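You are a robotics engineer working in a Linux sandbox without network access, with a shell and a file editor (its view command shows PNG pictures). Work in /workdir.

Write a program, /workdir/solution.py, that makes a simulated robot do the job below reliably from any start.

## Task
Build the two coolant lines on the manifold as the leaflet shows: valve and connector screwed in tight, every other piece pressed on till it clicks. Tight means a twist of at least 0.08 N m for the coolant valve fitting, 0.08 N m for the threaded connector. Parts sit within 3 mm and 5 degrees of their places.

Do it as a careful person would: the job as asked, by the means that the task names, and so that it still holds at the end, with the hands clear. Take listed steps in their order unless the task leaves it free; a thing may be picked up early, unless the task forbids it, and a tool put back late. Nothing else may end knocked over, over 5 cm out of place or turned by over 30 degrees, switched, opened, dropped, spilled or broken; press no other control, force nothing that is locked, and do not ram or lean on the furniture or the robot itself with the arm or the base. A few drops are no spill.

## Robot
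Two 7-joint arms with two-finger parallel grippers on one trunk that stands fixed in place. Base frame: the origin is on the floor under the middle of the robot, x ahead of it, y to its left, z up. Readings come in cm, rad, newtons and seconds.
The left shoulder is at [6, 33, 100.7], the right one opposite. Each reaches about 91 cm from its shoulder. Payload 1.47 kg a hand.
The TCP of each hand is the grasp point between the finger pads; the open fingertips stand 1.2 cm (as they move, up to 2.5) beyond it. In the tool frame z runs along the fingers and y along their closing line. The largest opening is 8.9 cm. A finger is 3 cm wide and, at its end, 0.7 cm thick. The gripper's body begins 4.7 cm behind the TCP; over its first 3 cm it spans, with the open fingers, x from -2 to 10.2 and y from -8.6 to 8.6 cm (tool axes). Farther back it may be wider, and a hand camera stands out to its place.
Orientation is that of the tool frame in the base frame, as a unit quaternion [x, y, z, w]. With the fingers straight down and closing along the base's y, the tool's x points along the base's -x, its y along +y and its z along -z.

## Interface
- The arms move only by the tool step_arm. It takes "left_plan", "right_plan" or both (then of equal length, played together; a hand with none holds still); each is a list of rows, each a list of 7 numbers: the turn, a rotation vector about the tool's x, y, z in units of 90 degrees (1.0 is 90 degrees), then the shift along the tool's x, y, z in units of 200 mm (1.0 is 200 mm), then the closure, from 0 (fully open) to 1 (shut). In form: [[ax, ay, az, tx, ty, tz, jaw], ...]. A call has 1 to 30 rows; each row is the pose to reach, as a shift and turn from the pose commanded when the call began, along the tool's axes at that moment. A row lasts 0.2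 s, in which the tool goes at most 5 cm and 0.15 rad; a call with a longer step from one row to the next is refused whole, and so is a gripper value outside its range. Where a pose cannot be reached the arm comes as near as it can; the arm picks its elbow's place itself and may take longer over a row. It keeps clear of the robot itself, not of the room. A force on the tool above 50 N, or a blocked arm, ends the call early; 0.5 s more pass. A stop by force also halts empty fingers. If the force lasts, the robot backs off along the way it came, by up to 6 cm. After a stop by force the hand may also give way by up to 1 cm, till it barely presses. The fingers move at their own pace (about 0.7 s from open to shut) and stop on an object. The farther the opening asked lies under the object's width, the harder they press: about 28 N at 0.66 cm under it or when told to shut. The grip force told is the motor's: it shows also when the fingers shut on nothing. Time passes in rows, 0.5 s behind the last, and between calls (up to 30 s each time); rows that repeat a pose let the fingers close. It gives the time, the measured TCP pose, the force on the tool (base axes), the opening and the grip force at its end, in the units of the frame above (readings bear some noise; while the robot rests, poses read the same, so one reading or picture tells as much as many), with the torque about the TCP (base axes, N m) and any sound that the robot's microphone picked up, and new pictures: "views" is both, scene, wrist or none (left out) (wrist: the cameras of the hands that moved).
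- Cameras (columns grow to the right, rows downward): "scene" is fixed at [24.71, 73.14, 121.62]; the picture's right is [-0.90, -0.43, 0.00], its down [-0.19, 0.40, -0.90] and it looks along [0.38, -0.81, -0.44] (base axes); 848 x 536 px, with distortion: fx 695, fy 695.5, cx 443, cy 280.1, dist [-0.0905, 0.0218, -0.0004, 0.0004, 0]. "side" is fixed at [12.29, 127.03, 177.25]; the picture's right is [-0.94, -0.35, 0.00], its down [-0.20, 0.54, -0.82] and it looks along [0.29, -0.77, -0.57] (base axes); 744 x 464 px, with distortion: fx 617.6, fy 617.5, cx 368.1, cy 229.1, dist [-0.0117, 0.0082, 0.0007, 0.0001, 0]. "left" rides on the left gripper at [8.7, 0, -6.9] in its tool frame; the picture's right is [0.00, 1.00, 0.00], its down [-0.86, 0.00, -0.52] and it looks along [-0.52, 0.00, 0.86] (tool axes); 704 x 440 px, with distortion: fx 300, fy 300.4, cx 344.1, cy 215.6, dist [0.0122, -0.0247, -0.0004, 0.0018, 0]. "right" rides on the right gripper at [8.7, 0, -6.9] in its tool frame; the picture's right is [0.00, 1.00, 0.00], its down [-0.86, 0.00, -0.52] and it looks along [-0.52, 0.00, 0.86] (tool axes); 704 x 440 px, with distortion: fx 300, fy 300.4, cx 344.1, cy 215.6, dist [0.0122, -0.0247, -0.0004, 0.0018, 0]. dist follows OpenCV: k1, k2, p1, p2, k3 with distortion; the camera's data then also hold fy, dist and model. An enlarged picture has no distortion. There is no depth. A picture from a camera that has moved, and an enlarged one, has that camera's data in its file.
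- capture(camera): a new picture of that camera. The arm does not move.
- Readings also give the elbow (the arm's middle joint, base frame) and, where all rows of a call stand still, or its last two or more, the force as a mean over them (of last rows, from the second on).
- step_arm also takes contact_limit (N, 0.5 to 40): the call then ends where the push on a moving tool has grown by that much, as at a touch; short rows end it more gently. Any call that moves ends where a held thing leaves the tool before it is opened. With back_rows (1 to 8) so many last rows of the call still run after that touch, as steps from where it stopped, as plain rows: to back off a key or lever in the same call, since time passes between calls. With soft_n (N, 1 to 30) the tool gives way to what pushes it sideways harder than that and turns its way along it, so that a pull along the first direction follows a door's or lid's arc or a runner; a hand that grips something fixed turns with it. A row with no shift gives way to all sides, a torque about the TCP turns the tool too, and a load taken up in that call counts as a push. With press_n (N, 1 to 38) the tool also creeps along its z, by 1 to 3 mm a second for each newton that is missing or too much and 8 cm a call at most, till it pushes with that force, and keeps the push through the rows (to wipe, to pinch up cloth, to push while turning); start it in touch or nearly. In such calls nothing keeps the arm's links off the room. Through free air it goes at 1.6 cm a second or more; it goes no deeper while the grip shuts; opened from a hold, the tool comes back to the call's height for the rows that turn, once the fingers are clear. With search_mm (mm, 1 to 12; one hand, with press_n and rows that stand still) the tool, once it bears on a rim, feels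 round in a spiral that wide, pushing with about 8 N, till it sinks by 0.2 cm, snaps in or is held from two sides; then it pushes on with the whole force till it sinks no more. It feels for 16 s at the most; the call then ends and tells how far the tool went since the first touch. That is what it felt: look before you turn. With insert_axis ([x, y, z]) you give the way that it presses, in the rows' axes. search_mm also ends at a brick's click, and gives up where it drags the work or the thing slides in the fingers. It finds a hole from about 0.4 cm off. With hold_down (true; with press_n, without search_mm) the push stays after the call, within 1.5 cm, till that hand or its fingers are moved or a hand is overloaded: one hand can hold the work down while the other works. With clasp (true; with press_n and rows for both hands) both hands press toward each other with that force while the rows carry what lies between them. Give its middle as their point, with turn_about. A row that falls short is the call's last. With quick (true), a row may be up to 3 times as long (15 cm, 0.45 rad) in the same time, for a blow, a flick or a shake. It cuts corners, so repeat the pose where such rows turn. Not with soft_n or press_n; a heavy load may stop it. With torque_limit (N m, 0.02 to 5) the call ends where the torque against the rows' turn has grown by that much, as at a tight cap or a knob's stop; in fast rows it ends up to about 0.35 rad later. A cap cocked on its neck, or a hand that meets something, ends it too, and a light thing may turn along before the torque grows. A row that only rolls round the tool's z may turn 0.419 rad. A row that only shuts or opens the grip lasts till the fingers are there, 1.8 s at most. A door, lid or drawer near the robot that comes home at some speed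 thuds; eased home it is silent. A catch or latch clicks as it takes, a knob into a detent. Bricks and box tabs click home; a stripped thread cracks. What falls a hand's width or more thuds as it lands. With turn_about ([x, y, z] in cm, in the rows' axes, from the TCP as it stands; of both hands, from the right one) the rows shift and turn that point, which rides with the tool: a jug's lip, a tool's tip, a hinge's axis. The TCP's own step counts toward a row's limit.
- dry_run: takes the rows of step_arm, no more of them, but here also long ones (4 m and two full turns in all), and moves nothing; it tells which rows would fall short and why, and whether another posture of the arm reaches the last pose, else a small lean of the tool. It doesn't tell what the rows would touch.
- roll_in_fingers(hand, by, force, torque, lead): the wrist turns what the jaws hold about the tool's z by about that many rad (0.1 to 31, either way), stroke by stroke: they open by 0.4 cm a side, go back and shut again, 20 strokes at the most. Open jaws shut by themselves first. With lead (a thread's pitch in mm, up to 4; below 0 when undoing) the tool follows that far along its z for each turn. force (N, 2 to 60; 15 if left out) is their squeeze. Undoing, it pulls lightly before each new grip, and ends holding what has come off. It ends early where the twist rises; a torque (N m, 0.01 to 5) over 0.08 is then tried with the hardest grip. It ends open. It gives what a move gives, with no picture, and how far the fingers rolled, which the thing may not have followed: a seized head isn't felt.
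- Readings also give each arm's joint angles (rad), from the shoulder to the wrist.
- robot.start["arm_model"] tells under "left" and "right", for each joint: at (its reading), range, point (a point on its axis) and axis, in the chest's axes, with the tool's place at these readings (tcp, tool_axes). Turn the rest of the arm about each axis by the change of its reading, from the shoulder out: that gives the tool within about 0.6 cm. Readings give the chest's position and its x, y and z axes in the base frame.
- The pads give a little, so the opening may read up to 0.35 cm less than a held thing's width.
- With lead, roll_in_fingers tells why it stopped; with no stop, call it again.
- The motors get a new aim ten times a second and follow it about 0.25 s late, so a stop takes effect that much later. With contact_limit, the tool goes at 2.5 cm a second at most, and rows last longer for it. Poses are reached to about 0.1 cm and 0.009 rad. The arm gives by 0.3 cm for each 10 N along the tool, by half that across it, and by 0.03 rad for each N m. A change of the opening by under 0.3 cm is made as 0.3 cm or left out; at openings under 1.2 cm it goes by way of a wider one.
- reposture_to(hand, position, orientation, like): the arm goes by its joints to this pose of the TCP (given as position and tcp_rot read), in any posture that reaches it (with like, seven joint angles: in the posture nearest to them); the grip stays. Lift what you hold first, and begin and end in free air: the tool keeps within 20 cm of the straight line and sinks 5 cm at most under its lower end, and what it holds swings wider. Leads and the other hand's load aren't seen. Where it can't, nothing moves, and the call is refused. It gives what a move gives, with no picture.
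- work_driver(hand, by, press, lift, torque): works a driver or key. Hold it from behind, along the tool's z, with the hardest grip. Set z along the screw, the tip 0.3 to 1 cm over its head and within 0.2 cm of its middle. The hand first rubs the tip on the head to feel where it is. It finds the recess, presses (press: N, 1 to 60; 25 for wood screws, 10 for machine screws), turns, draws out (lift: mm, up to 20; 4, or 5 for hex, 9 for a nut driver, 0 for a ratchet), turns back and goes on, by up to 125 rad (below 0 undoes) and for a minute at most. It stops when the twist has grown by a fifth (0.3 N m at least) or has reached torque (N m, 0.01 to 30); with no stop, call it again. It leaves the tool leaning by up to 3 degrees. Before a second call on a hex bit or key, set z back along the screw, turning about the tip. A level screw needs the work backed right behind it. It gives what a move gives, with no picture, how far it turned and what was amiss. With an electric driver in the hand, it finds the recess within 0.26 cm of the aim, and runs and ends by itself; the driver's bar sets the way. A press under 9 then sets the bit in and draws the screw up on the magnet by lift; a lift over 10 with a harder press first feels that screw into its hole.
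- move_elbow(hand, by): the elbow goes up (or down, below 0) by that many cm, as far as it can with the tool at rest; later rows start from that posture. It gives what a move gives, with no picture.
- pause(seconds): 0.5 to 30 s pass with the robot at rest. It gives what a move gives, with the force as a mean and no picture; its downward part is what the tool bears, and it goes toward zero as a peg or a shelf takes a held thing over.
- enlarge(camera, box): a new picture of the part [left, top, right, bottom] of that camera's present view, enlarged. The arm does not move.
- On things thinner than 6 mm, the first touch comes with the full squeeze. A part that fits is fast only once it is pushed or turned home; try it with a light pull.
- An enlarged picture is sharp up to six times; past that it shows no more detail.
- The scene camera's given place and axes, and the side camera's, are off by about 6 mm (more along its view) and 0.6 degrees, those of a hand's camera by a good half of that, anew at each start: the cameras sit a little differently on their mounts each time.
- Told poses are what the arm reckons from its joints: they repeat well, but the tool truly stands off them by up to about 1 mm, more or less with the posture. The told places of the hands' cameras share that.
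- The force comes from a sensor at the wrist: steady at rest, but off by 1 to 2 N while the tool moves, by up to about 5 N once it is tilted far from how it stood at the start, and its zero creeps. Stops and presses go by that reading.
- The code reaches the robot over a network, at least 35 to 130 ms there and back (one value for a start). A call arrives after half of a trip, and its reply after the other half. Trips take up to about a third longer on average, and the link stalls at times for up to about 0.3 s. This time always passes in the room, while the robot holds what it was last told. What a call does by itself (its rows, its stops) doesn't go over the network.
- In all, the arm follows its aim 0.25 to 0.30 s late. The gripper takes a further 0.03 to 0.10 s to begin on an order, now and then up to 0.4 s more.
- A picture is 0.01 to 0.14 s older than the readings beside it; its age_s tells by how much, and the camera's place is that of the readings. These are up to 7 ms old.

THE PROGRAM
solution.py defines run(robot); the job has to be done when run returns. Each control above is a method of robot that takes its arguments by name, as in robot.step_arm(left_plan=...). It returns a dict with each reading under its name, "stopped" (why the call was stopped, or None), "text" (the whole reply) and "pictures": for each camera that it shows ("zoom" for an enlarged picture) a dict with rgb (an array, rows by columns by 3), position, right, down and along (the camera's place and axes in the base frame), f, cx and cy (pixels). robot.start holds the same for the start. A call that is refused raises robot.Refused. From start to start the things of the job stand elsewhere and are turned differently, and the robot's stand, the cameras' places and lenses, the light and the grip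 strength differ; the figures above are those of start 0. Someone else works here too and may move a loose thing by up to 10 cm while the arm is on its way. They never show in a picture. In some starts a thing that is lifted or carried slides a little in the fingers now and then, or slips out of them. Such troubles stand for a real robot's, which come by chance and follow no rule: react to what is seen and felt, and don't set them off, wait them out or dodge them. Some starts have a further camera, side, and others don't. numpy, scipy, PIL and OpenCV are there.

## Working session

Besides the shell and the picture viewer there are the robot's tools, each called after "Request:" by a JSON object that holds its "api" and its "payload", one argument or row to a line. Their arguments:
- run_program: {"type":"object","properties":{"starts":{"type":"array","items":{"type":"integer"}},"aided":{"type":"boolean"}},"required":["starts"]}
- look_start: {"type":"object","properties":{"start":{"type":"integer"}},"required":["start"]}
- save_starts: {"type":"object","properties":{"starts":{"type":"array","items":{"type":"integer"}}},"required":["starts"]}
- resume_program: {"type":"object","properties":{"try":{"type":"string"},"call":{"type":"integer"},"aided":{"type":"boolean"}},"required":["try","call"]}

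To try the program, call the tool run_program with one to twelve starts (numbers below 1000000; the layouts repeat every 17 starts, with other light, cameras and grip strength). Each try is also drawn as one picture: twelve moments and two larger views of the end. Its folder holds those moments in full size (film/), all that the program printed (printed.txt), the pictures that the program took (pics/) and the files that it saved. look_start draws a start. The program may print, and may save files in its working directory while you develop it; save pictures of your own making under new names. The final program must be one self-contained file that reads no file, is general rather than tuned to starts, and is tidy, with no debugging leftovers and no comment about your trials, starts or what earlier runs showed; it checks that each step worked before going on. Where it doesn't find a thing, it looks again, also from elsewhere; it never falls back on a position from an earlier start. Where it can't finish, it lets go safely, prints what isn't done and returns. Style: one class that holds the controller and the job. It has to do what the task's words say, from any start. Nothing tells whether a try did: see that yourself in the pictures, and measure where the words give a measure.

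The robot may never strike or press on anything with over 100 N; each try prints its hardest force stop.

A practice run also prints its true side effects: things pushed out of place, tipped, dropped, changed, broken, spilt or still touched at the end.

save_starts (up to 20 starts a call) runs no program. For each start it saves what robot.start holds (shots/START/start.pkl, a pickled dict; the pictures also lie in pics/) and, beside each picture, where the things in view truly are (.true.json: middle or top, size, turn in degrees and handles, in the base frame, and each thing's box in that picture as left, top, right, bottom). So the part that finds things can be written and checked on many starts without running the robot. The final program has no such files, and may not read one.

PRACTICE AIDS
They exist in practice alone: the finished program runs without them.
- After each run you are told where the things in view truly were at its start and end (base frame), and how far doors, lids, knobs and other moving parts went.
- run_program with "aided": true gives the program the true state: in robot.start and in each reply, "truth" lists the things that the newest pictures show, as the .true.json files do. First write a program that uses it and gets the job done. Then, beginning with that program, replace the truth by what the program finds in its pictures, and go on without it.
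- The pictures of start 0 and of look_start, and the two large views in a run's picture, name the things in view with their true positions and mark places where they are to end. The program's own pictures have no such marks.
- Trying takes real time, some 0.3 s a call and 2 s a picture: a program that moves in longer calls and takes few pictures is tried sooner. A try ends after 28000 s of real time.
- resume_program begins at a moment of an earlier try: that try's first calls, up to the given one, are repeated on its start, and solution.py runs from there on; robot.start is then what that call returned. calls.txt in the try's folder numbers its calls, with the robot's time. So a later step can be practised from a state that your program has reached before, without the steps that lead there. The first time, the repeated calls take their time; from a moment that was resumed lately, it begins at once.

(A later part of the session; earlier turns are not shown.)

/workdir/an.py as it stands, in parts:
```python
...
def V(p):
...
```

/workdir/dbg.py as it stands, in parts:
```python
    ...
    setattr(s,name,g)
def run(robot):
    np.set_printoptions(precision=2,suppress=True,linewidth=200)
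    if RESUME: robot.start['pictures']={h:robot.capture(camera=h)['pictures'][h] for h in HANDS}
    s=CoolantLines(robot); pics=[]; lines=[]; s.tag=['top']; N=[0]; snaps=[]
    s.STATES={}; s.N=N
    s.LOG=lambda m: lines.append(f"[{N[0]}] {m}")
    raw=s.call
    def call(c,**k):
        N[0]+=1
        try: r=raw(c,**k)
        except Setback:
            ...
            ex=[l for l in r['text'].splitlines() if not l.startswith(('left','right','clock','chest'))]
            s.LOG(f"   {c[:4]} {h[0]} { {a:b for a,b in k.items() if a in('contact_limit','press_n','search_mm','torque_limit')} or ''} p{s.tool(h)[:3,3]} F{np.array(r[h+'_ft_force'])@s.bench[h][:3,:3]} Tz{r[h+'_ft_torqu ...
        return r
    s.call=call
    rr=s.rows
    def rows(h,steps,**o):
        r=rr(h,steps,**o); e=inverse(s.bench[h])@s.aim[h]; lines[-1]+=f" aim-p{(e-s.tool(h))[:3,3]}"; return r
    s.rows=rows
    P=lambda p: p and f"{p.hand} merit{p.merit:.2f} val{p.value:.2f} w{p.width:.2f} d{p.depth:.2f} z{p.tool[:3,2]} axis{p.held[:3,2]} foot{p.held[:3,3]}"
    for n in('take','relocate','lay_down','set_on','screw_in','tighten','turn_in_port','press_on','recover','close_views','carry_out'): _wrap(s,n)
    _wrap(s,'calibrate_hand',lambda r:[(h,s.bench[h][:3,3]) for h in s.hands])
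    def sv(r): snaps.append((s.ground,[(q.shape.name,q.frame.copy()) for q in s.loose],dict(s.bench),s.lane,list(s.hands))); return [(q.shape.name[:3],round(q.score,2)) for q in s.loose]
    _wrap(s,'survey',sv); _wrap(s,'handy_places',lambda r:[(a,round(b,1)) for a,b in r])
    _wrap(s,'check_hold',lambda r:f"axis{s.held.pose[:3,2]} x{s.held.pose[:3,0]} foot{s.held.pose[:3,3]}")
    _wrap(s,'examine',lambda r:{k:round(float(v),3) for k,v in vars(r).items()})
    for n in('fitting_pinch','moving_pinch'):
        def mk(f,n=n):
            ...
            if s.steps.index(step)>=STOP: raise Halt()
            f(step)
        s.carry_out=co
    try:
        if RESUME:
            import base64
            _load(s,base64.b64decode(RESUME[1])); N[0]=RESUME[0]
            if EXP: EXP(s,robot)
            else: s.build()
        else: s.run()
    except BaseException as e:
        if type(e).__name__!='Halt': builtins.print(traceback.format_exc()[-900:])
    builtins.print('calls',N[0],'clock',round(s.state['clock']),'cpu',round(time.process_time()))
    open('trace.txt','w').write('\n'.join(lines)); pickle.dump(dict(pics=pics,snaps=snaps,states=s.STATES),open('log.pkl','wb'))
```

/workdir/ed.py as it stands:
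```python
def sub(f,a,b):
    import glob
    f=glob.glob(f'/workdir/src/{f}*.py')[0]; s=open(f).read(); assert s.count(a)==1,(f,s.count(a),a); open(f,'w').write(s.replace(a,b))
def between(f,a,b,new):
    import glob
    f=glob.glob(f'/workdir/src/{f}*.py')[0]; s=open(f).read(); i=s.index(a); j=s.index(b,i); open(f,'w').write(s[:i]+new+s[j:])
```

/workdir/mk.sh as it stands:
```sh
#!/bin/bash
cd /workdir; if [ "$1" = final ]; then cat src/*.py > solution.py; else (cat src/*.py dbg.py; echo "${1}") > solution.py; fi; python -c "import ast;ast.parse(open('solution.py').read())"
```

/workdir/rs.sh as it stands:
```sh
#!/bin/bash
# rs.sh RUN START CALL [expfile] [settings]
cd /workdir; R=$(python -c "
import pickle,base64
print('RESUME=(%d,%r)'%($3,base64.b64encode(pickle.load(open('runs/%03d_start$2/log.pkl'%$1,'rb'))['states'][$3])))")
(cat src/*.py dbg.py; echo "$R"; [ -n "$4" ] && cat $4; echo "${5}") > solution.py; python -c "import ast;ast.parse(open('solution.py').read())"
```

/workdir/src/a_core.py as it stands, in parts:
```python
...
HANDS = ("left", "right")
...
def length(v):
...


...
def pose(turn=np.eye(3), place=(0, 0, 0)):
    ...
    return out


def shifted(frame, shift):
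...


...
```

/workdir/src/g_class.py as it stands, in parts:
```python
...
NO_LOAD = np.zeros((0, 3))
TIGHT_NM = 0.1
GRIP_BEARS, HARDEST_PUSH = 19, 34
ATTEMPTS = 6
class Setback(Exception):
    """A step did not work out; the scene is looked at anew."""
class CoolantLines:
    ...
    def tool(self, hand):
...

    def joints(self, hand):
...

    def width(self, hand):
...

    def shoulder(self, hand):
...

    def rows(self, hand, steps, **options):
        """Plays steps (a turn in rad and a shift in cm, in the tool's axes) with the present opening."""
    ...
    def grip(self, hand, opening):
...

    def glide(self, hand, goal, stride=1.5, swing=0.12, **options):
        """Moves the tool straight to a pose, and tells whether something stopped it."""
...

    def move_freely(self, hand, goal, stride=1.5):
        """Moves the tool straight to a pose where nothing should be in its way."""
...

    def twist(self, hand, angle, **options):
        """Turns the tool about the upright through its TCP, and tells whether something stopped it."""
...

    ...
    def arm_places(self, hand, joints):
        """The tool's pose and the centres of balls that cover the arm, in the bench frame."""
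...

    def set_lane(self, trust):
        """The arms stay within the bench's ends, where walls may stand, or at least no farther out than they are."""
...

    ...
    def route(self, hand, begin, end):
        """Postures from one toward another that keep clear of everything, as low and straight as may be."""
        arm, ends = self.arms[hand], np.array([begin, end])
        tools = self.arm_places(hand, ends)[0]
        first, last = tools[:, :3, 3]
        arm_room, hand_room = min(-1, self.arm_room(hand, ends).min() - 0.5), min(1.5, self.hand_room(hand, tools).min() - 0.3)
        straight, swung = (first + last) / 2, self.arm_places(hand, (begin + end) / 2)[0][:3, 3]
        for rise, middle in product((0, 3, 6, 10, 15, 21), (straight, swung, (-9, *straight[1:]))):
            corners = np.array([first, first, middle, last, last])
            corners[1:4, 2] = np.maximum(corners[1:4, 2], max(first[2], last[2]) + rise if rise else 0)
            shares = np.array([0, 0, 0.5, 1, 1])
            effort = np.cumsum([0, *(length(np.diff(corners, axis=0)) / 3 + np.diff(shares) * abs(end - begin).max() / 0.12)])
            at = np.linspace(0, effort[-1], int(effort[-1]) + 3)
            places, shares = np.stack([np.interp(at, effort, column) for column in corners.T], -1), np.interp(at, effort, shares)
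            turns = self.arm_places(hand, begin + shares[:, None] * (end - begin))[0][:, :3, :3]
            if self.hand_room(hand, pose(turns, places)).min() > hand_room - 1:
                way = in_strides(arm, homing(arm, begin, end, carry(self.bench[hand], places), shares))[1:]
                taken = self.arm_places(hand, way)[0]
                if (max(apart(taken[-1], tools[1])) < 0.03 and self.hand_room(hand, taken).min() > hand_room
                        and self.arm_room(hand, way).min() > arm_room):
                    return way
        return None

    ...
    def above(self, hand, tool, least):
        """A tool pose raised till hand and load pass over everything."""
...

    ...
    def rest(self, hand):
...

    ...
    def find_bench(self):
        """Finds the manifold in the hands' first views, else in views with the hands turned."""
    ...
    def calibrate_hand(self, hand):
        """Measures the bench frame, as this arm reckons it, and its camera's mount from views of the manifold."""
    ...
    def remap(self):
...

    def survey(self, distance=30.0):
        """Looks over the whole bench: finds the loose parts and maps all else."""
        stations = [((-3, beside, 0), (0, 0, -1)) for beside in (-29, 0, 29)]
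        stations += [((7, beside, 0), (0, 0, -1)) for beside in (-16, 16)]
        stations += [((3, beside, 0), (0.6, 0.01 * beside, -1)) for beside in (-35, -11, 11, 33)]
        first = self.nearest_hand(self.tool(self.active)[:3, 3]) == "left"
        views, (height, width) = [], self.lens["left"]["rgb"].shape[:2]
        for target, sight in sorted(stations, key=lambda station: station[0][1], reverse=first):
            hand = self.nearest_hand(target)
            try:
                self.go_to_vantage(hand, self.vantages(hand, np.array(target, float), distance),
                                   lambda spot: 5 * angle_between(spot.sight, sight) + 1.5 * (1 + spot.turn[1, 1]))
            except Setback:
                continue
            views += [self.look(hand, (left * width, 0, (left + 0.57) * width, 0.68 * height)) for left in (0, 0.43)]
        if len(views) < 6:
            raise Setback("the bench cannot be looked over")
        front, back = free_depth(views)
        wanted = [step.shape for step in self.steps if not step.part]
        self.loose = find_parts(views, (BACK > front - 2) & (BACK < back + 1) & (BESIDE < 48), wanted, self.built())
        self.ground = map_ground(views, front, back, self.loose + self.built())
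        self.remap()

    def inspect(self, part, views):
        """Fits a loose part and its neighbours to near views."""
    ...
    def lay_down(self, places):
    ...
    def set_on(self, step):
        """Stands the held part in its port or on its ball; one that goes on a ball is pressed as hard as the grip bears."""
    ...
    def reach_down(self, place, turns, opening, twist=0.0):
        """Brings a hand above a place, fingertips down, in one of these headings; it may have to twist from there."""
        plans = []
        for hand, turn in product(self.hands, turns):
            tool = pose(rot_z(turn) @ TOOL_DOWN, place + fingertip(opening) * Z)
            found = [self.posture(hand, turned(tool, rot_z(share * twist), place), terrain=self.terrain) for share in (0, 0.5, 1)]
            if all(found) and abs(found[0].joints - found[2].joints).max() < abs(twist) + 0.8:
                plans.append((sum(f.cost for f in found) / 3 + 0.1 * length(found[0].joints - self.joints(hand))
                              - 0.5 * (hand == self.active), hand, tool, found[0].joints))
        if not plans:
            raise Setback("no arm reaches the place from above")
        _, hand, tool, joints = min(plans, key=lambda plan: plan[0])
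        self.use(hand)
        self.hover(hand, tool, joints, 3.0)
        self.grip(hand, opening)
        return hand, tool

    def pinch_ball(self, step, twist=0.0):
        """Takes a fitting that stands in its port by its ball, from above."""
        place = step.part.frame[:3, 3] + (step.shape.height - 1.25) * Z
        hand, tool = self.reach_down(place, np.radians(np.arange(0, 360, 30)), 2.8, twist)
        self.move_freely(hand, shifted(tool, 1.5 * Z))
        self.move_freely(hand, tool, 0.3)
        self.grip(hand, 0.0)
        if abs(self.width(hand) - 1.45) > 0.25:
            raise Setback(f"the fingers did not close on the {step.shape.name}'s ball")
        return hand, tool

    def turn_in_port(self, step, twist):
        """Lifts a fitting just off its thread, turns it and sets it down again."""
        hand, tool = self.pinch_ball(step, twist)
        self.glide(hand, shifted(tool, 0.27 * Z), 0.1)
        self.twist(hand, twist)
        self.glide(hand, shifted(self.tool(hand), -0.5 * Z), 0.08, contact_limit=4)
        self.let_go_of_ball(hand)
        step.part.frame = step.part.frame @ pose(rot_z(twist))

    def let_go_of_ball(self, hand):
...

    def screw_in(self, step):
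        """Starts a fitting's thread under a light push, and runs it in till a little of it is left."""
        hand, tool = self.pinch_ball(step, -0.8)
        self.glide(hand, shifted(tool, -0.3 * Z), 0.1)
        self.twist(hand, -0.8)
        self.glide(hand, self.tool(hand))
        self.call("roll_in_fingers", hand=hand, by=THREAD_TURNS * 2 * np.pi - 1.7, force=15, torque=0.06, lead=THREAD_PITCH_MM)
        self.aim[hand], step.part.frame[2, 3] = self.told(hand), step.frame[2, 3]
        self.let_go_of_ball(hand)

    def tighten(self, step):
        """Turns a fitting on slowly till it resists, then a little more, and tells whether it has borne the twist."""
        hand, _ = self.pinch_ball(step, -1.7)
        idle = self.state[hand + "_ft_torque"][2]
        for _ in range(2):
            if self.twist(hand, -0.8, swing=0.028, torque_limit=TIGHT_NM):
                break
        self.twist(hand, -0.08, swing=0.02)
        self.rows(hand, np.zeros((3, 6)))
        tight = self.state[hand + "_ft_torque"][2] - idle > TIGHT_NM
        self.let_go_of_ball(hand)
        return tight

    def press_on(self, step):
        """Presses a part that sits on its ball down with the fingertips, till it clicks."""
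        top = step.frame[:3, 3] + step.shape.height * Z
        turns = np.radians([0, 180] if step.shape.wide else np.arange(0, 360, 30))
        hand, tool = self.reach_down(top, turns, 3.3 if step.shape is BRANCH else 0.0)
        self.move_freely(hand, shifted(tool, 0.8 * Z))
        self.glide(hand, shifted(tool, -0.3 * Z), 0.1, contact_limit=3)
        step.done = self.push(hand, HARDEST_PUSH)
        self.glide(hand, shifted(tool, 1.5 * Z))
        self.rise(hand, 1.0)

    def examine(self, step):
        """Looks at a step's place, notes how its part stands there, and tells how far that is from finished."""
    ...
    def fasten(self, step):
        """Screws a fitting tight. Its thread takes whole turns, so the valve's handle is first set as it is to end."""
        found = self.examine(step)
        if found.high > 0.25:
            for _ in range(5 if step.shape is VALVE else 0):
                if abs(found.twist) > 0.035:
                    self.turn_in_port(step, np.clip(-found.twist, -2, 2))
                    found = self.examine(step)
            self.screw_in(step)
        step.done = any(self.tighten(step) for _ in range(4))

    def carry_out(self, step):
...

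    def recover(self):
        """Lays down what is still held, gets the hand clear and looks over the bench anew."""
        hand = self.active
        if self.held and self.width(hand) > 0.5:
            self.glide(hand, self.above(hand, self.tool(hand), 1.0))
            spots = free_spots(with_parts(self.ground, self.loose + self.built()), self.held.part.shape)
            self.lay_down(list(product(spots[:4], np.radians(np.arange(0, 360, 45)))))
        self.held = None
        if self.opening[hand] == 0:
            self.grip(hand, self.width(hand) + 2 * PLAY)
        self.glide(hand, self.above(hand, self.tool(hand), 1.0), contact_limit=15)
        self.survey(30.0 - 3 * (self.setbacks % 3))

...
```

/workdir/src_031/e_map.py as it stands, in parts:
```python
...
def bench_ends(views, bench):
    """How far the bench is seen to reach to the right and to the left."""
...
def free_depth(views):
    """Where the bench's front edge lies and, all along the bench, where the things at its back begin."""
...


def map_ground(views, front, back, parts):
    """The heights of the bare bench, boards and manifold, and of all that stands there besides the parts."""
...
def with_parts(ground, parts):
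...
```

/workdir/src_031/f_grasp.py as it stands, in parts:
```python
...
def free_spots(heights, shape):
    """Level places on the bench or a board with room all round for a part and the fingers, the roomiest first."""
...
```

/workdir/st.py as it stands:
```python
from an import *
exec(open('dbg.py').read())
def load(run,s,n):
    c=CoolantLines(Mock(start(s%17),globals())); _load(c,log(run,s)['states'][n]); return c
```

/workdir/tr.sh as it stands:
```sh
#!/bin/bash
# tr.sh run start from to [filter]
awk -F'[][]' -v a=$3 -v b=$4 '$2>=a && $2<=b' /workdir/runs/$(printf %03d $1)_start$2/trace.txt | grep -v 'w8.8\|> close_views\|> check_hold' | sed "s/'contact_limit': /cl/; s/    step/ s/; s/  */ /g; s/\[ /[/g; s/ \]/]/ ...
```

View /workdir/v/a.png

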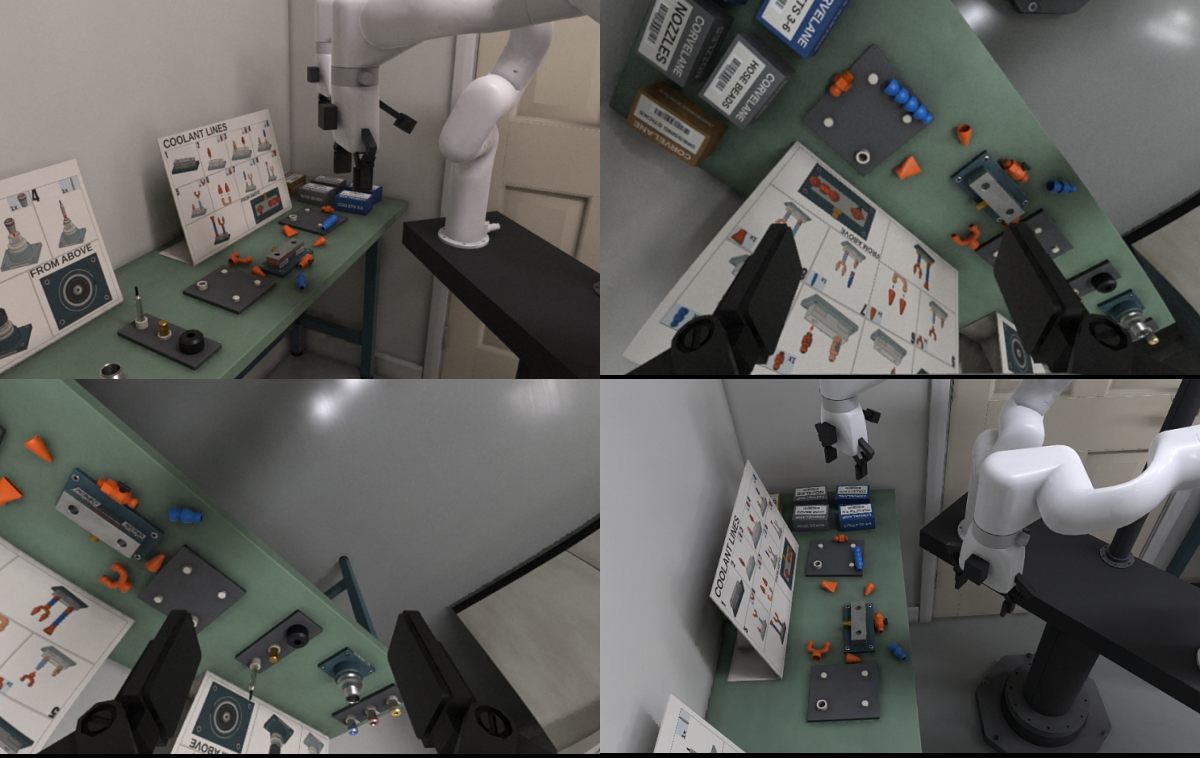

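```bash
cd /workdir && sed -n '378,384p' runs/031_start1/calls.txt | cut -c1-300; python - <<'E'
from st import *
np.set_printoptions(precision=2,suppress=True,linewidth=200)
c=load(31,1,382); print(c.joints('left'),c.joints('right'),c.tool('left')); print(c.arm_places('left',c.joints('left'))[1]); print(c.arm_places('right',c.joints('right'))[1])
for s in (0,1,2,4):
    L=log(31,s); views=[V(p) for p in L['pics'] if p['tag']=='survey'][:18]; print(s,bench_ends(views,pose()))
E
```

```text
378 738.8 s step_arm
379 740.6 s step_arm
380 741.7 s step_arm
381 743.8 s step_arm
382 746.3 s step_arm
383 750.5 s step_arm
384 751.6 s step_arm
[ 0.04  1.77  1.33  1.5  -0.29 -1.62 -1.32] [-0.11 -0.81  0.07  2.52  0.05  1.44  1.44] [[-0.1  -0.    0.99 -1.65]
 [ 0.01 -1.   -0.   -4.18]
 [ 0.99  0.01  0.1  16.3 ]
 [ 0.    0.    0.    1.  ]]
[[-32.89  21.52  21.63]
 [-25.44  15.05  18.52]
 [-25.64   6.74  16.45]
 [-25.84  -1.56  14.37]
 [-25.95  -6.55  13.13]
 [-26.07 -11.53  11.88]
 [-26.24  -4.15  13.69]
 [-20.1   -4.17  14.32]]
[[-78.55 -36.    52.65]
 [-70.69 -36.07  59.38]
 [-62.23 -36.6   58.2 ]
 [-53.76 -37.12  57.03]
 [-48.68 -37.44  56.33]
 [-43.59 -37.76  55.62]
 [-36.02 -38.23  55.61]
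 [-36.03 -38.23  49.44]]
0 [-53.  75.]
1 [-53.  75.]
2 [-53.  76.]
4 [-53.  75.]
```

```bash
cd /workdir && python - <<'E'
from ed import *
sub('g','''        front, back = free_depth(views)
''','''        self.ends = np.sort([*self.ends, *bench_ends(views, pose())])[[0, -1]]
        front, back = free_depth(views)
''')
sub('g','''        self.ground = map_ground(views, front, back, self.loose + self.built())
        self.remap()
''','''        self.ground = map_ground(views, front, back, self.loose + self.built())
        self.remap()
        self.set_lane(1.0)
''')
sub('g','''            corners[1:4, 2] = np.maximum(''','''            if self.held:
                corners[2, 0] = max(corners[2, 0], -5)
            corners[1:4, 2] = np.maximum(''')
between('g','    def tighten(self','    def press_on(self','''    def tighten(self, step, beyond):
        """Turns a fitting on in small steps till it resists enough, and by an angle beyond; tells whether it did."""
        hand, _ = self.pinch_ball(step, -1.7)
        idle, borne = self.idle_twist, 0.0
        for _ in range(16):
            self.twist(hand, -0.1 if borne < 0.04 else -0.035)
            borne = self.state[hand + "_ft_torque"][2] - idle
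            if borne > TIGHT_NM:
                self.twist(hand, -beyond)
                break
        tight = self.state[hand + "_ft_torque"][2] - idle > TIGHT_NM - 0.02
        self.let_go_of_ball(hand)
        return tight

''')
sub('g','''        hand, _ = self.pinch_ball(step, -1.7)
        idle, borne = self.idle_twist, 0.0
''','''        hand, _, idle = self.pinch_ball(step, -1.7)
        borne = 0.0
''')
sub('g','''        """Takes a fitting that stands in its port by its ball, from above."""''','''        """Takes a fitting that stands in its port by its ball, from above; also tells the twist read before that."""''')
sub('g','''        self.move_freely(hand, tool, 0.3)
        self.grip(hand, 0.0)
''','''        self.move_freely(hand, tool, 0.3)
        idle = self.state[hand + "_ft_torque"][2]
        self.grip(hand, 0.0)
''')
sub('g','''ball")
        return hand, tool
''','''ball")
        return hand, tool, idle
''')
sub('g','hand, tool = self.pinch_ball(step, twist)','hand, tool, _ = self.pinch_ball(step, twist)')
sub('g','hand, tool = self.pinch_ball(step, -0.8)','hand, tool, _ = self.pinch_ball(step, -0.8)')
sub('g','2 * np.pi - 1.7, force','2 * np.pi - 1.3, force')
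sub('g','TIGHT_NM = 0.1\n','TIGHT_NM = 0.13\n')
sub('g','''        step.done = any(self.tighten(step) for _ in range(4))
''','''        step.done = any(self.tighten(step, 0.03) for _ in range(4))
        short = self.examine(step).twist if step.done and step.shape is VALVE else 0.0
        if 0.05 < short < 0.25:
            step.done = self.tighten(step, short + 0.03)
''')
between('g','    def recover(self)','\n\ndef run(robot)','''    def clear_hand(self):
        """Lays down what is still held, and gets the hand clear of things."""
        hand = self.active
        if self.held and self.width(hand) > 0.5:
            self.glide(hand, self.above(hand, self.tool(hand), 1.0), contact_limit=15)
            spots = free_spots(with_parts(self.ground, self.loose + self.built()), self.held.part.shape)
            self.lay_down(list(product(spots[:4], np.radians(np.arange(0, 360, 45)))))
        self.held = None
        if self.opening[hand] == 0:
            self.grip(hand, self.width(hand) + 2 * PLAY)
        self.glide(hand, self.above(hand, self.tool(hand), 1.0), contact_limit=15)

    def recover(self):
        self.clear_hand()
        self.survey(30.0 - 3 * (self.setbacks % 3))

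    def persist(self, action, remedy):
        """Does something, again after a remedy each time it does not work out, and tells whether it did."""
        for self.setbacks in range(ATTEMPTS):
            try:
                if self.setbacks:
                    remedy()
                action()
                return True
            except Setback as setback:
                print(f"Setback: {setback}.")
        return False

    def prepare(self):
        if self.ends is None:
            self.find_bench()
        for hand in sorted(HANDS, key=lambda hand: -length(self.shoulder(hand))):
            if hand not in self.hands and length(self.shoulder(hand)[:2]) < 78:
                self.calibrate_hand(hand)
        if not self.hands:
            raise Setback("no camera could be calibrated")
        self.set_lane(1.0)
        self.survey()

    def build(self):
        return all(self.persist(lambda: self.carry_out(step), self.recover) for step in self.steps if not step.done)

    def withdraw(self):
        if self.held or self.opening[self.active] == 0:
            self.clear_hand()
        for hand in HANDS:
            self.rest(hand)

    def run(self):
        built = self.persist(self.prepare, lambda: self.active and self.clear_hand()) and self.build()
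        if self.active:
            self.persist(self.withdraw, self.clear_hand)
        undone = [step.shape.name for step in self.steps if not step.done]
        print("Both coolant lines are built." if built else "Not done: " + ", ".join(undone))
''')
s=open('dbg.py').read()
s=s.replace("""lines[-1]+=f" aim-p{(e-s.tool(h))[:3,3]}"; return r""","""lines[-1]+=f" aim-p{(e-s.tool(h))[:3,3]} n{len(steps)} q{s.joints(h)}"; return r""")
s=s.replace("""    P=lambda p:""","""    ga=s.go_along
    def go_along(h,way):
        k=len(lines); ok=ga(h,way); lines[k:]=[f"[{N[0]}]    go {h[0]} n{len(way)} {'' if ok else 'STRAYED'} p{s.tool(h)[:3,3]} q{s.joints(h)} dq{abs(s.joints(h)-way[-1]).max():.2f}"]; return ok
    s.go_along=go_along
    be=s.bring_elbow
    def bring_elbow(h,J):
        k=len(lines); z=s.state[h+'_elbow'][2]; p=s.tool(h); be(h,J)
        if len(lines)>k: lines[k:]=[f"[{N[0]}]    elbow {s.state[h+'_elbow'][2]-z:.1f} moved{length((p-s.tool(h))[:3,3]):.2f} q{s.joints(h)} dq{abs(s.joints(h)-J).max():.2f}"]
    s.bring_elbow=bring_elbow
    P=lambda p:""")
s=s.replace("            else: s.build()","            else: s.build(); s.withdraw()")
open('dbg.py','w').write(s)
E
./mk.sh 'TRIES=3'
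```

```text
(no output)
```

Request:
{"api": "run_program", "payload": {
  "starts": [2,4]
}}

```text
start 2: the program ran to its end; ended at 1489 s after 745 calls; force stops 0; side effects: none; picture: runs/037_start2/film.png
truly, at the start (base frame, cm): coolant valve fitting middle [74.0, 21.5, 72.9], turned -178.0 degrees; threaded connector middle [56.1, -3.8, 73.0], turned -156.0 degrees; short hose piece middle [62.5, -9.6, 73.0], turned -134.0 degrees; two-way branch middle [67.1, 5.6, 73.2], turned -179.0 degrees; round nozzle middle [50.4, -7.4, 72.8], turned -168.0 degrees; round nozzle middle [60.7, -21.9, 73.8], turned 33.0 degrees; long hose piece middle [74.2, -14.6, 73.0], turned -159.0 degrees; flat nozzle middle [71.9, -7.4, 72.8], turned 49.0 degrees; knurled chuck nut middle [58.2, 36.7, 74.3], turned -90.0 degrees; hose board middle [62.0, 22.7, 73.0], turned -90.0 degrees; depth stop middle [64.8, 36.7, 74.5], turned -90.0 degrees; chuck parts board middle [64.0, 36.7, 73.2], turned -90.0 degrees; long steel blank middle [70.6, 36.7, 77.2], turned -90.0 degrees; hose board middle [60.0, -20.5, 73.0], turned -93.0 degrees
truly, at the end (base frame, cm): coolant valve fitting middle [61.5, 3.8, 77.4], turned -86.0 degrees; threaded connector middle [62.0, -3.4, 76.5], turned 81.0 degrees; short hose piece middle [62.0, -3.4, 79.6], turned 153.0 degrees; two-way branch middle [62.0, -3.4, 83.1], turned 90.0 degrees; round nozzle middle [62.0, -5.4, 86.0], turned 179.0 degrees; round nozzle middle [62.0, -1.4, 86.0], turned 174.0 degrees; long hose piece middle [74.2, -14.6, 73.0], turned -159.0 degrees; flat nozzle middle [71.9, -7.4, 72.8], turned 49.0 degrees; knurled chuck nut middle [58.2, 36.7, 74.3], turned -90.0 degrees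; door middle [-5.0, -57.2, 99.9], turned to 0.0 degrees (shut 0.0, open 100.0); spares box middle [62.0, -37.8, 74.2], turned 4.0 degrees; spares box middle [63.0, -46.8, 74.2], turned -3.0 degrees; depth stop middle [64.8, 36.7, 74.5], turned -90.0 degrees; chuck parts board middle [64.0, 36.7, 73.2], turned -90.0 degrees; hose board middle [60.0, -20.5, 73.0], turned -93.0 degrees
truly, parts that move: door turns from 0 (shut) to 100 (open) degrees: 0 at the start, 0 to 0 on the way, 0 at the end
[132] Setback: the hand was held up on its way.
[554] Setback: the hand was held up on its way.
[622] Setback: the hand was held up on its way.
[680] Setback: the hand was held up on its way.
[741] Setback: the hand was held up on its way.
[745] Not done: long hose, flat nozzle
calls 745 clock 1488 cpu 123

start 4: the program ran to its end; ended at 1095 s after 565 calls; force stops 0; side effects: none; picture: runs/037_start4/film.png
truly, at the start (base frame, cm): coolant valve fitting middle [46.7, -33.5, 73.2], turned -39.0 degrees; threaded connector middle [33.3, -60.8, 74.0], turned 44.0 degrees; short hose piece middle [50.4, -24.8, 73.0], turned 81.0 degrees; two-way branch middle [62.1, -39.1, 72.9], turned -52.0 degrees; round nozzle middle [58.3, -31.5, 72.8], turned -134.0 degrees; round nozzle middle [41.2, -42.8, 72.8], turned -51.0 degrees; long hose piece middle [35.8, -51.5, 74.0], turned 50.0 degrees; flat nozzle middle [46.8, -51.5, 72.8], turned -150.0 degrees; hose board middle [38.4, -57.6, 73.0], turned -139.0 degrees; spares box middle [24.2, -63.5, 74.2], turned -41.0 degrees; coolant line leaflet middle [61.2, -58.6, 86.7], turned -136.0 degrees; spares box middle [33.1, -73.0, 74.2], turned -47.0 degrees; spares box middle [18.6, -70.6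, 74.2], turned -48.0 degrees; spares box middle [27.3, -79.5, 74.2], turned -42.0 degrees; knurled chuck nut middle [74.2, -8.1, 74.3], turned -135.0 degrees; hose board middle [65.3, -27.3, 73.0], turned -136.0 degrees
truly, at the end (base frame, cm): coolant valve fitting middle [53.3, -33.7, 77.4], turned -144.0 degrees; threaded connector middle [48.5, -39.2, 76.5], turned 31.0 degrees; short hose piece middle [48.5, -39.2, 79.6], turned 120.0 degrees; two-way branch middle [48.5, -39.2, 83.1], turned 45.0 degrees; round nozzle middle [58.3, -31.5, 72.8], turned -134.0 degrees; round nozzle middle [41.2, -42.8, 72.8], turned -51.0 degrees; long hose piece middle [36.0, -51.7, 74.0], turned -39.0 degrees; flat nozzle middle [46.8, -51.5, 72.8], turned -150.0 degrees; hose board middle [38.4, -57.6, 73.0], turned -139.0 degrees; spares box middle [24.2, -63.5, 74.2], turned -41.0 degrees; coolant line leaflet middle [61.2, -58.6, 86.7], turned -136.0 degrees; spares box middle [33.1, -73.0, 74.2], turned -47.0 degrees; spares box middle [18.6, -70.6, 74.2], turned -48.0 degrees
[392] Setback: the arm cannot get above the place.
[477] Setback: the fingers cannot get at the round nozzle.
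[522] Setback: the fingers cannot get at the round nozzle.
[563] Setback: the fingers cannot get at the round nozzle.
[565] Not done: round nozzle, round nozzle, long hose, flat nozzle
calls 565 clock 1095 cpu 129
```

```bash
cd /workdir && cat > sh.sh <<'E'
#!/bin/bash
# sh.sh RUN START FROM TO regex width : compact trace
/workdir/tr.sh $1 $2 $3 $4 "${5:-.}" 500 | sed 's/stopped in row [0-9]* ([a-z]* hand): //; s/np.float64//g; s/array//g; s/ cpu[0-9.]*//; s/ g2[78]\.[0-9]//; s/ g0\.[0-9]//; s/the force on the tool changed by as much as was asked/TOUCH/' | cut -c1-${6:-200}
E
chmod +x sh.sh; ./sh.sh 37 2 126 133; ./sh.sh 37 2 548 555; ./sh.sh 37 2 621 622;./sh.sh 37 2 679 680; grep -c STRAY runs/037_start[24]/trace.txt; grep -h elbow runs/037_start[24]/trace.txt | sed 's/ q\[.*\]//; s/   elbow//; s/moved//' | tr '\n' ' '; echo; grep -h ' go ' runs/037_start[24]/trace.txt | sed 's/.*dq//' | sort -n | tail -8 | tr '\n' ' '
```

```text
[126] < check_hold axis[0.98 0. -0.19] x[-0.17 -0.42 -0.89] foot[-2.99 0.5 2.29]
[127] s l {cl8} p[-1.67 4.28 8.24] F[-0.3 0.2 0.6] Tz-0.01 w3.17 aim-p[0.03 -0.03 0.02] n3 q[1.12 1.11 -0.41 2.05 0.76 -1.11 0.25]
[128] s l {cl8} p[-1.67 4.3 7.74] F[-0.2 0.2 0.5] Tz-0.02 w3.17 aim-p[0.03 -0.05 0.02] n4 q[1.12 1.12 -0.41 2.04 0.76 -1.11 0.25]
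[129] s l {cl4} p[-1.66 4.27 7.2] F[-0.1 0.3 1.2] Tz-0.02 w3.17 TOUCH aim-p[0. 0. 0.] n17 q[1.11 1.15 -0.4 2.02 0.77 -1.12 0.26]
[130] s l {'press_n': 8, 'search_mm': 4} p[-1.62 4.16 6.68] F[-3.27 -5.81 8.5] Tz-0.12 w3.17 the left tool went since the first touch: [0.01, 0.05, -0.06] aim-p[0. 0. 0.] n3 q[1.08 1.18 -0.39 2. 0.72 
[131] s l p[-1.62 4.15 6.68] F[-0.3 0.2 0.6] Tz-0.01 w4.03 aim-p[-0. 0.01 0.] n2 q[1.08 1.18 -0.39 2. 0.72 -1.17 0.28]
[132] s l {cl8} p[-1.49 4.61 7.68] F[0.31 -1.7 1.8] Tz-0.08 w4.09 g1.1 TOUCH aim-p[0. 0. 0.] n5 q[1.08 1.13 -0.39 2.04 0.7 -1.15 0.27]
[132] !! Setback: the hand was held up on its way.
[132] > recover 
[133] s l {cl15} p[-1.48 4.74 12.03] F[-0.3 0.4 0.4] Tz-0.04 w4.03 aim-p[-0.01 -0.13 0.08] n4 q[1.1 0.99 -0.42 2.12 0.69 -1.12 0.23]
[133] > survey 
[548] s r {cl4} p[-2. -1.67 14.37] F[-0.39 1.6 0.1] Tz-0.23 w2.05 TOUCH aim-p[0. 0. 0.] n17 q[0.84 1.16 -0.03 1.76 0.8 -1.51 -0.14]
[549] s r {'press_n': 8, 'search_mm': 4} p[-1.9 -1.57 14.05] F[-8.09 2.03 8.1] Tz-0.35 w2.05 the right tool went since the first touch: [0.07, 0.09, -0.26] aim-p[0. 0. 0.] n3 q[0.85 1.19 -0.02 1.69 0.
[550] s r p[-1.85 -1.54 14.01] F[-9.49 1.54 12.9] Tz-0.33 w2.05 aim-p[-0.05 -0.03 -0.36] n5 q[0.9 1.2 -0.08 1.69 0.89 -1.49 -0.13]
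[551] s r p[-1.81 -1.52 13.71] F[-7.89 1.93 14.6] Tz-0.29 w2.01 heard: snap heard: snap aim-p[-0.14 -0.08 -0.46] n6 q[0.9 1.22 -0.08 1.67 0.89 -1.49 -0.13]
[552] s r p[-1.8 -1.54 13.7] F[-8.39 1.24 8.1] Tz-0.28 w2.01 aim-p[-0.01 0.02 0.01] n3 q[0.9 1.22 -0.09 1.67 0.89 -1.5 -0.13]
[553] s r p[-1.91 -1.58 13.71] F[-0.09 1.6 -0.7] Tz-0.27 w2.9 aim-p[0.1 0.06 0.] n2 q[0.9 1.22 -0.09 1.68 0.89 -1.5 -0.12]
[554] s r {cl8} p[-1.56 -1.78 18.3] F[-0.29 1.6 -0.8] Tz-0.27 w2.9 aim-p[-0.35 0.2 0.54] n5 q[0.89 1.07 -0.09 1.78 0.87 -1.47 -0.16]
[554] !! Setback: the hand was held up on its way.
[554] > recover 
[555] s r {cl15} p[-1.17 -1.94 18.8] F[-0.29 1.7 -0.7] Tz-0.28 w2.9 aim-p[-0.39 0.16 0.5] n2 q[0.89 1.06 -0.09 1.79 0.87 -1.45 -0.17]
[555] > survey 
[621] s r p[10.94 -15.66 7.74] F[-0.2 1.1 0.] Tz-0.01 w3.17 aim-p[-0.24 0.22 0.58] n2 q[0.16 0.85 0.13 1.34 -0.1 0.79 -0.07]
[622] s r {cl8} p[10.96 -15.65 4.46] F[-0.1 1.1 -0.1] Tz-0.02 w3.17 aim-p[-0.26 0.21 0.56] n4 q[0.17 0.9 0.12 1.35 -0.11 0.74 -0.07]
[622] !! Setback: the hand was held up on its way.
[622] > recover 
[679] s r p[12.91 -14.92 12.28] F[-0.1 1. 0.3] Tz-0.05 w3.2 aim-p[-0.31 0.22 0.63] n2 q[0.15 0.75 0.13 1.45 -0.07 0.61 -0.09]
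[680] s r {cl8} p[12.89 -14.94 4.57] F[-0.3 1. 0.3] Tz-0.05 w3.2 aim-p[-0.29 0.24 0.59] n7 q[0.16 0.88 0.12 1.46 -0.09 0.47 -0.08]
[680] !! Setback: the hand was held up on its way.
[680] > recover 
runs/037_start2/trace.txt:7
runs/037_start4/trace.txt:2
[14]  1.5 0.02 dq0.22 [21]  1.8 0.14 dq0.06 [39]  0.5 0.07 dq0.37 [45]  0.3 0.04 dq0.50 [50]  -0.9 0.03 dq0.11 [104]  0.8 0.09 dq0.24 [124]  2.4 0.13 dq0.05 [157]  1.6 0.08 dq0.39 [199]  0.6 0.03 dq0.37 [236]  0.7 0.05 dq0.23 [283]  0.1 0.05 dq0.35 [373]  1.5 0.14 dq0.34 [384]  5.2 0.12 dq0.05 [434]  0.3 0.05 dq0.29 [504]  -2.7 0.08 dq0.01 [581]  0.7 0.07 dq0.35 [603]  0.8 0.04 dq0.31 [610]  1.5 0.07 dq0.41 [646]  0.8 0.11 dq0.38 [668]  4.7 0.05 dq0.28 [685]  -0.5 0.03 dq0.07 [707]  1.1 0.04 dq0.36 [738]  -1.4 0.14 dq0.03 [745]  0.9 0.06 dq0.38 [49]  0.2 0.11 dq1.09 [58]  0.5 0.04 dq0.53 [105]  -1.0 0.07 dq0.06 [245]  0.3 0.09 dq0.36 [256]  -1.3 0.02 dq0.04 [356]  0.4 0.05 dq0.13 [377]  0.2 0.14 dq0.44 [384]  0.1 0.05 dq0.43 [420]  0.1 0.04 dq0.32 [429]  0.8 0.02 dq0.64 [434]  0.5 0.03 dq0.42 [492]  0.1 0.02 dq0.26 [497]  0.6 0.07 dq0.14 [502]  0.9 0.04 dq0.27 [511]  0.9 0.07 dq0.56 [516]  0.2 0.05 dq0.43 [527]  0.6 0.03 dq0.25 [552]  0.2 0.04 dq0.51 [557]  0.5 0.11 dq0.43 
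0.38 0.42 0.55 0.83 0.88 1.42 1.45 1.51 
```

```bash
cd /workdir && ./sh.sh 37 2 112 126 '>' && cat > e10.py <<'E'
def EXP(s,robot):
    f=s.feel_in
    def feel_in(h,*a):
        raw=s.call
        def call(c,**k):
            r=raw(c,**k); print(r['text'][-700:].replace('\n',' | '),list(r)); return r
        s.call=call; f(h,*a); s.call=raw
        s.rows(h,np.zeros((3,6)))
        r=s.glide(h,shifted(s.tool(h),-0.4*Z),0.05,contact_limit=1); print(r)
        s.rows(h,np.zeros((3,6)))
    s.feel_in=feel_in
    s.set_on(s.steps[0])
E
./rs.sh 37 2 $(./sh.sh 37 2 112 126 '> set_on' | sed 's/\[\([0-9]*\).*/\1/') e10.py; ./sh.sh 37 2 112 126 '> set_on'
```

```text
[121] > set_on valve
[121] > set_on valve
```

Request:
{"api": "resume_program", "payload": {
  "try": "037_start2",
  "call": 121
}}

```text
start 2: the program ran to its end; ended at 267 s after 16 calls; force stops 0; side effects: none; picture: runs/038_start2/film.png
truly, at the start (base frame, cm): coolant valve fitting middle [74.0, 21.5, 72.9], turned -178.0 degrees; threaded connector middle [56.1, -3.8, 73.0], turned -156.0 degrees; short hose piece middle [62.5, -9.6, 73.0], turned -134.0 degrees; two-way branch middle [67.1, 5.6, 73.2], turned -179.0 degrees; round nozzle middle [50.4, -7.4, 72.8], turned -168.0 degrees; round nozzle middle [60.7, -21.9, 73.8], turned 33.0 degrees; long hose piece middle [74.2, -14.6, 73.0], turned -159.0 degrees; flat nozzle middle [71.9, -7.4, 72.8], turned 49.0 degrees; knurled chuck nut middle [58.2, 36.7, 74.3], turned -90.0 degrees; hose board middle [62.0, 22.7, 73.0], turned -90.0 degrees; depth stop middle [64.8, 36.7, 74.5], turned -90.0 degrees; chuck parts board middle [64.0, 36.7, 73.2], turned -90.0 degrees; long steel blank middle [70.6, 36.7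, 77.2], turned -90.0 degrees; hose board middle [60.0, -20.5, 73.0], turned -93.0 degrees
truly, at the end (base frame, cm): coolant valve fitting middle [62.2, 4.3, 77.8], turned 159.0 degrees; threaded connector middle [56.1, -3.8, 73.0], turned -156.0 degrees; short hose piece middle [62.5, -9.6, 73.0], turned -134.0 degrees; two-way branch middle [67.1, 5.6, 73.2], turned -179.0 degrees; round nozzle middle [50.4, -7.4, 72.8], turned -168.0 degrees; round nozzle middle [60.7, -21.9, 73.8], turned 33.0 degrees; long hose piece middle [74.2, -14.6, 73.0], turned -159.0 degrees; flat nozzle middle [71.9, -7.4, 72.8], turned 49.0 degrees; hose board middle [62.0, 22.7, 73.0], turned -90.0 degrees; coolant line leaflet middle [86.9, -1.7, 86.7], turned -92.0 degrees; hose board middle [60.0, -20.5, 73.0], turned -93.0 degrees; knurled chuck nut middle [58.2, 36.7, 74.3], turned -90.0 degrees; depth stop middle [64.8, 36.7, 74.5], turned -90.0 degrees; chuck parts board middle [64.0, 36.7, 73.2], turned -90.0 degrees; long steel blank middle [70.6, 36.7, 77.2], turned -90.0 degrees; door middle [-5.0, -57.2, 99.9], turned to 0.0 degrees (shut 0.0, open 100.0)
truly, parts that move: door turns from 0 (shut) to 100 (open) degrees: 0 at the start, 0 to 0 on the way, 0 at the end
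[130] ght_position: [30.97, -37.01, 103.0] | right_tcp_rot: [0.732, -0.681, -0.001, -0.003] | right_ft_force: [0.0, 0.4, 0.1] | right_mean force: [0.18, 0.27, 0.44] | right_ft_torque: [-0.06, 0.01, -0.01] | right_gripper_width: 8.88 | right_gripper_force: 0.0 | right_joint angles: [-0.468, -0.822, 0.209, 2.51, 0.161, 1.443, 1.155] | right_elbow: [-9.5, -23.87, 124.4] | left joints allow a turn about the tool's z of: [5.236, -4.538] | the left tool went since the first touch: [0.05, -0.03, -0.01] | chest position: [-0.01, 0.0, 100.68] | chest axes: [[1.0, 0.0, 0.0], [0.0, 1.0, 0.0], [0.0, 0.0, 1.0]] | stopped in row 3 (left hand): it sank and bears again, or is held from two sides; the commanded pose is now the measured one ['stopped', 'text', 'clock', 'left_position', 'left_tcp_rot', 'left_ft_force', 'left_mean force', 'left_ft_torque', 'left_gripper_width', 'left_gripper_force', 'left_joint angles', 'left_elbow', 'right_position', 'right_tcp_rot', 'right_ft_force', 'right_mean force', 'right_ft_torque', 'right_gripper_width', 'right_gripper_force', 'right_joint angles', 'right_elbow', "left joints allow a turn about the tool's z of", 'the left tool went since the first touch', 'chest position', 'chest axes', 'stopped in row 3 (left hand)', 'pictures']
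[132] stopped in row 3 (left hand): the force on the tool changed by as much as was asked; the commanded pose now lies on the row's line, as far along as the tool got
calls 135 clock 267 cpu 2
```

```bash
cd /workdir && ./sh.sh 38 2 128 140 . 240; grep -h "press_n" runs/037_start[24]/trace.txt | cut -c1-260 | sed 's/.*went since/went/' | cut -c1-100 | head -12
```

```text
[128] s l {cl8} p[-1.66 4.3 7.69] F[-0. 0.4 0.6] Tz-0.05 w3.17 aim-p[0.02 -0.05 0.07] n4 q[1.11 1.12 -0.4 2.03 0.76 -1.11 0.25]
[129] s l {cl4} p[-1.67 4.13 6.99] F[-0.6 -0.4 0.8] Tz0.04 w3.17 TOUCH aim-p[0. 0. 0.] n17 q[1.11 1.15 -0.39 2.01 0.77 -1.12 0.26]
[130] s l {'press_n': 8, 'search_mm': 4} p[-1.63 4.09 6.73] F[-0.4 -0.2 1.7] Tz-0.07 w3.17 the left tool went since the first touch: [0.05, -0.03, -0.01] it sank and bears again, or is held from two sides 
[130] !! ght_position: [30.97, -37.01, 103.0] | right_tcp_rot: [0.732, -0.681, -0.001, -0.003] | right_ft_force: [0.0, 0.4, 0.1] | right_mean force: [0.18, 0.27, 0.44] | right_ft_torque: [-0.06, 0.01, -0.01] | right_gripper_width: 8.88 | ri
[131] s l p[-1.62 4.09 6.73] F[-0.6 0.7 1.3] Tz-0.08 w3.17 aim-p[-0.01 -0. 0.] n3 q[1.1 1.15 -0.39 2. 0.77 -1.12 0.25]
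[132] s l {cl1} p[-1.62 4.08 6.73] F[-0. 0.2 1.2] Tz-0.03 w3.17 TOUCH aim-p[0. 0. 0.] n10 q[1.1 1.15 -0.39 2. 0.77 -1.12 0.24]
[132] !! TOUCH; the commanded pose now lies on the row's line, as far along as the tool got
[133] s l p[-1.62 4.08 6.73] F[-0.1 0.6 0.7] Tz-0.07 w3.17 aim-p[0. 0. 0.] n3 q[1.1 1.15 -0.39 2. 0.77 -1.12 0.24]
[134] s l p[-1.62 4.08 6.73] F[-0.2 0.5 0.6] Tz-0.07 w4.03 aim-p[0. 0. 0.] n2 q[1.1 1.15 -0.39 2. 0.77 -1.12 0.24]
[135] s l {cl8} p[-1.53 4.17 12.18] F[-0.2 0.1 0.3] Tz-0.01 w4.03 aim-p[-0.09 -0.09 -0.06] n5 q[1.13 0.98 -0.41 2.11 0.74 -1.08 0.19]
went the first touch: [0.01, 0.05, -0.06]  aim-p[0. 0. 0.] n3 q[ 1.08  1.18 -0.39  2.    0.72 -1.17 
went the first touch: [0.31, -0.14, -0.36]  aim-p[0. 0. 0.] n3 q[ 1.25  1.33 -0.55  1.71  0.88 -1.23
went the first touch: [0.07, 0.09, -0.26]  aim-p[0. 0. 0.] n3 q[ 0.85  1.19 -0.02  1.69  0.85 -1.51 
```

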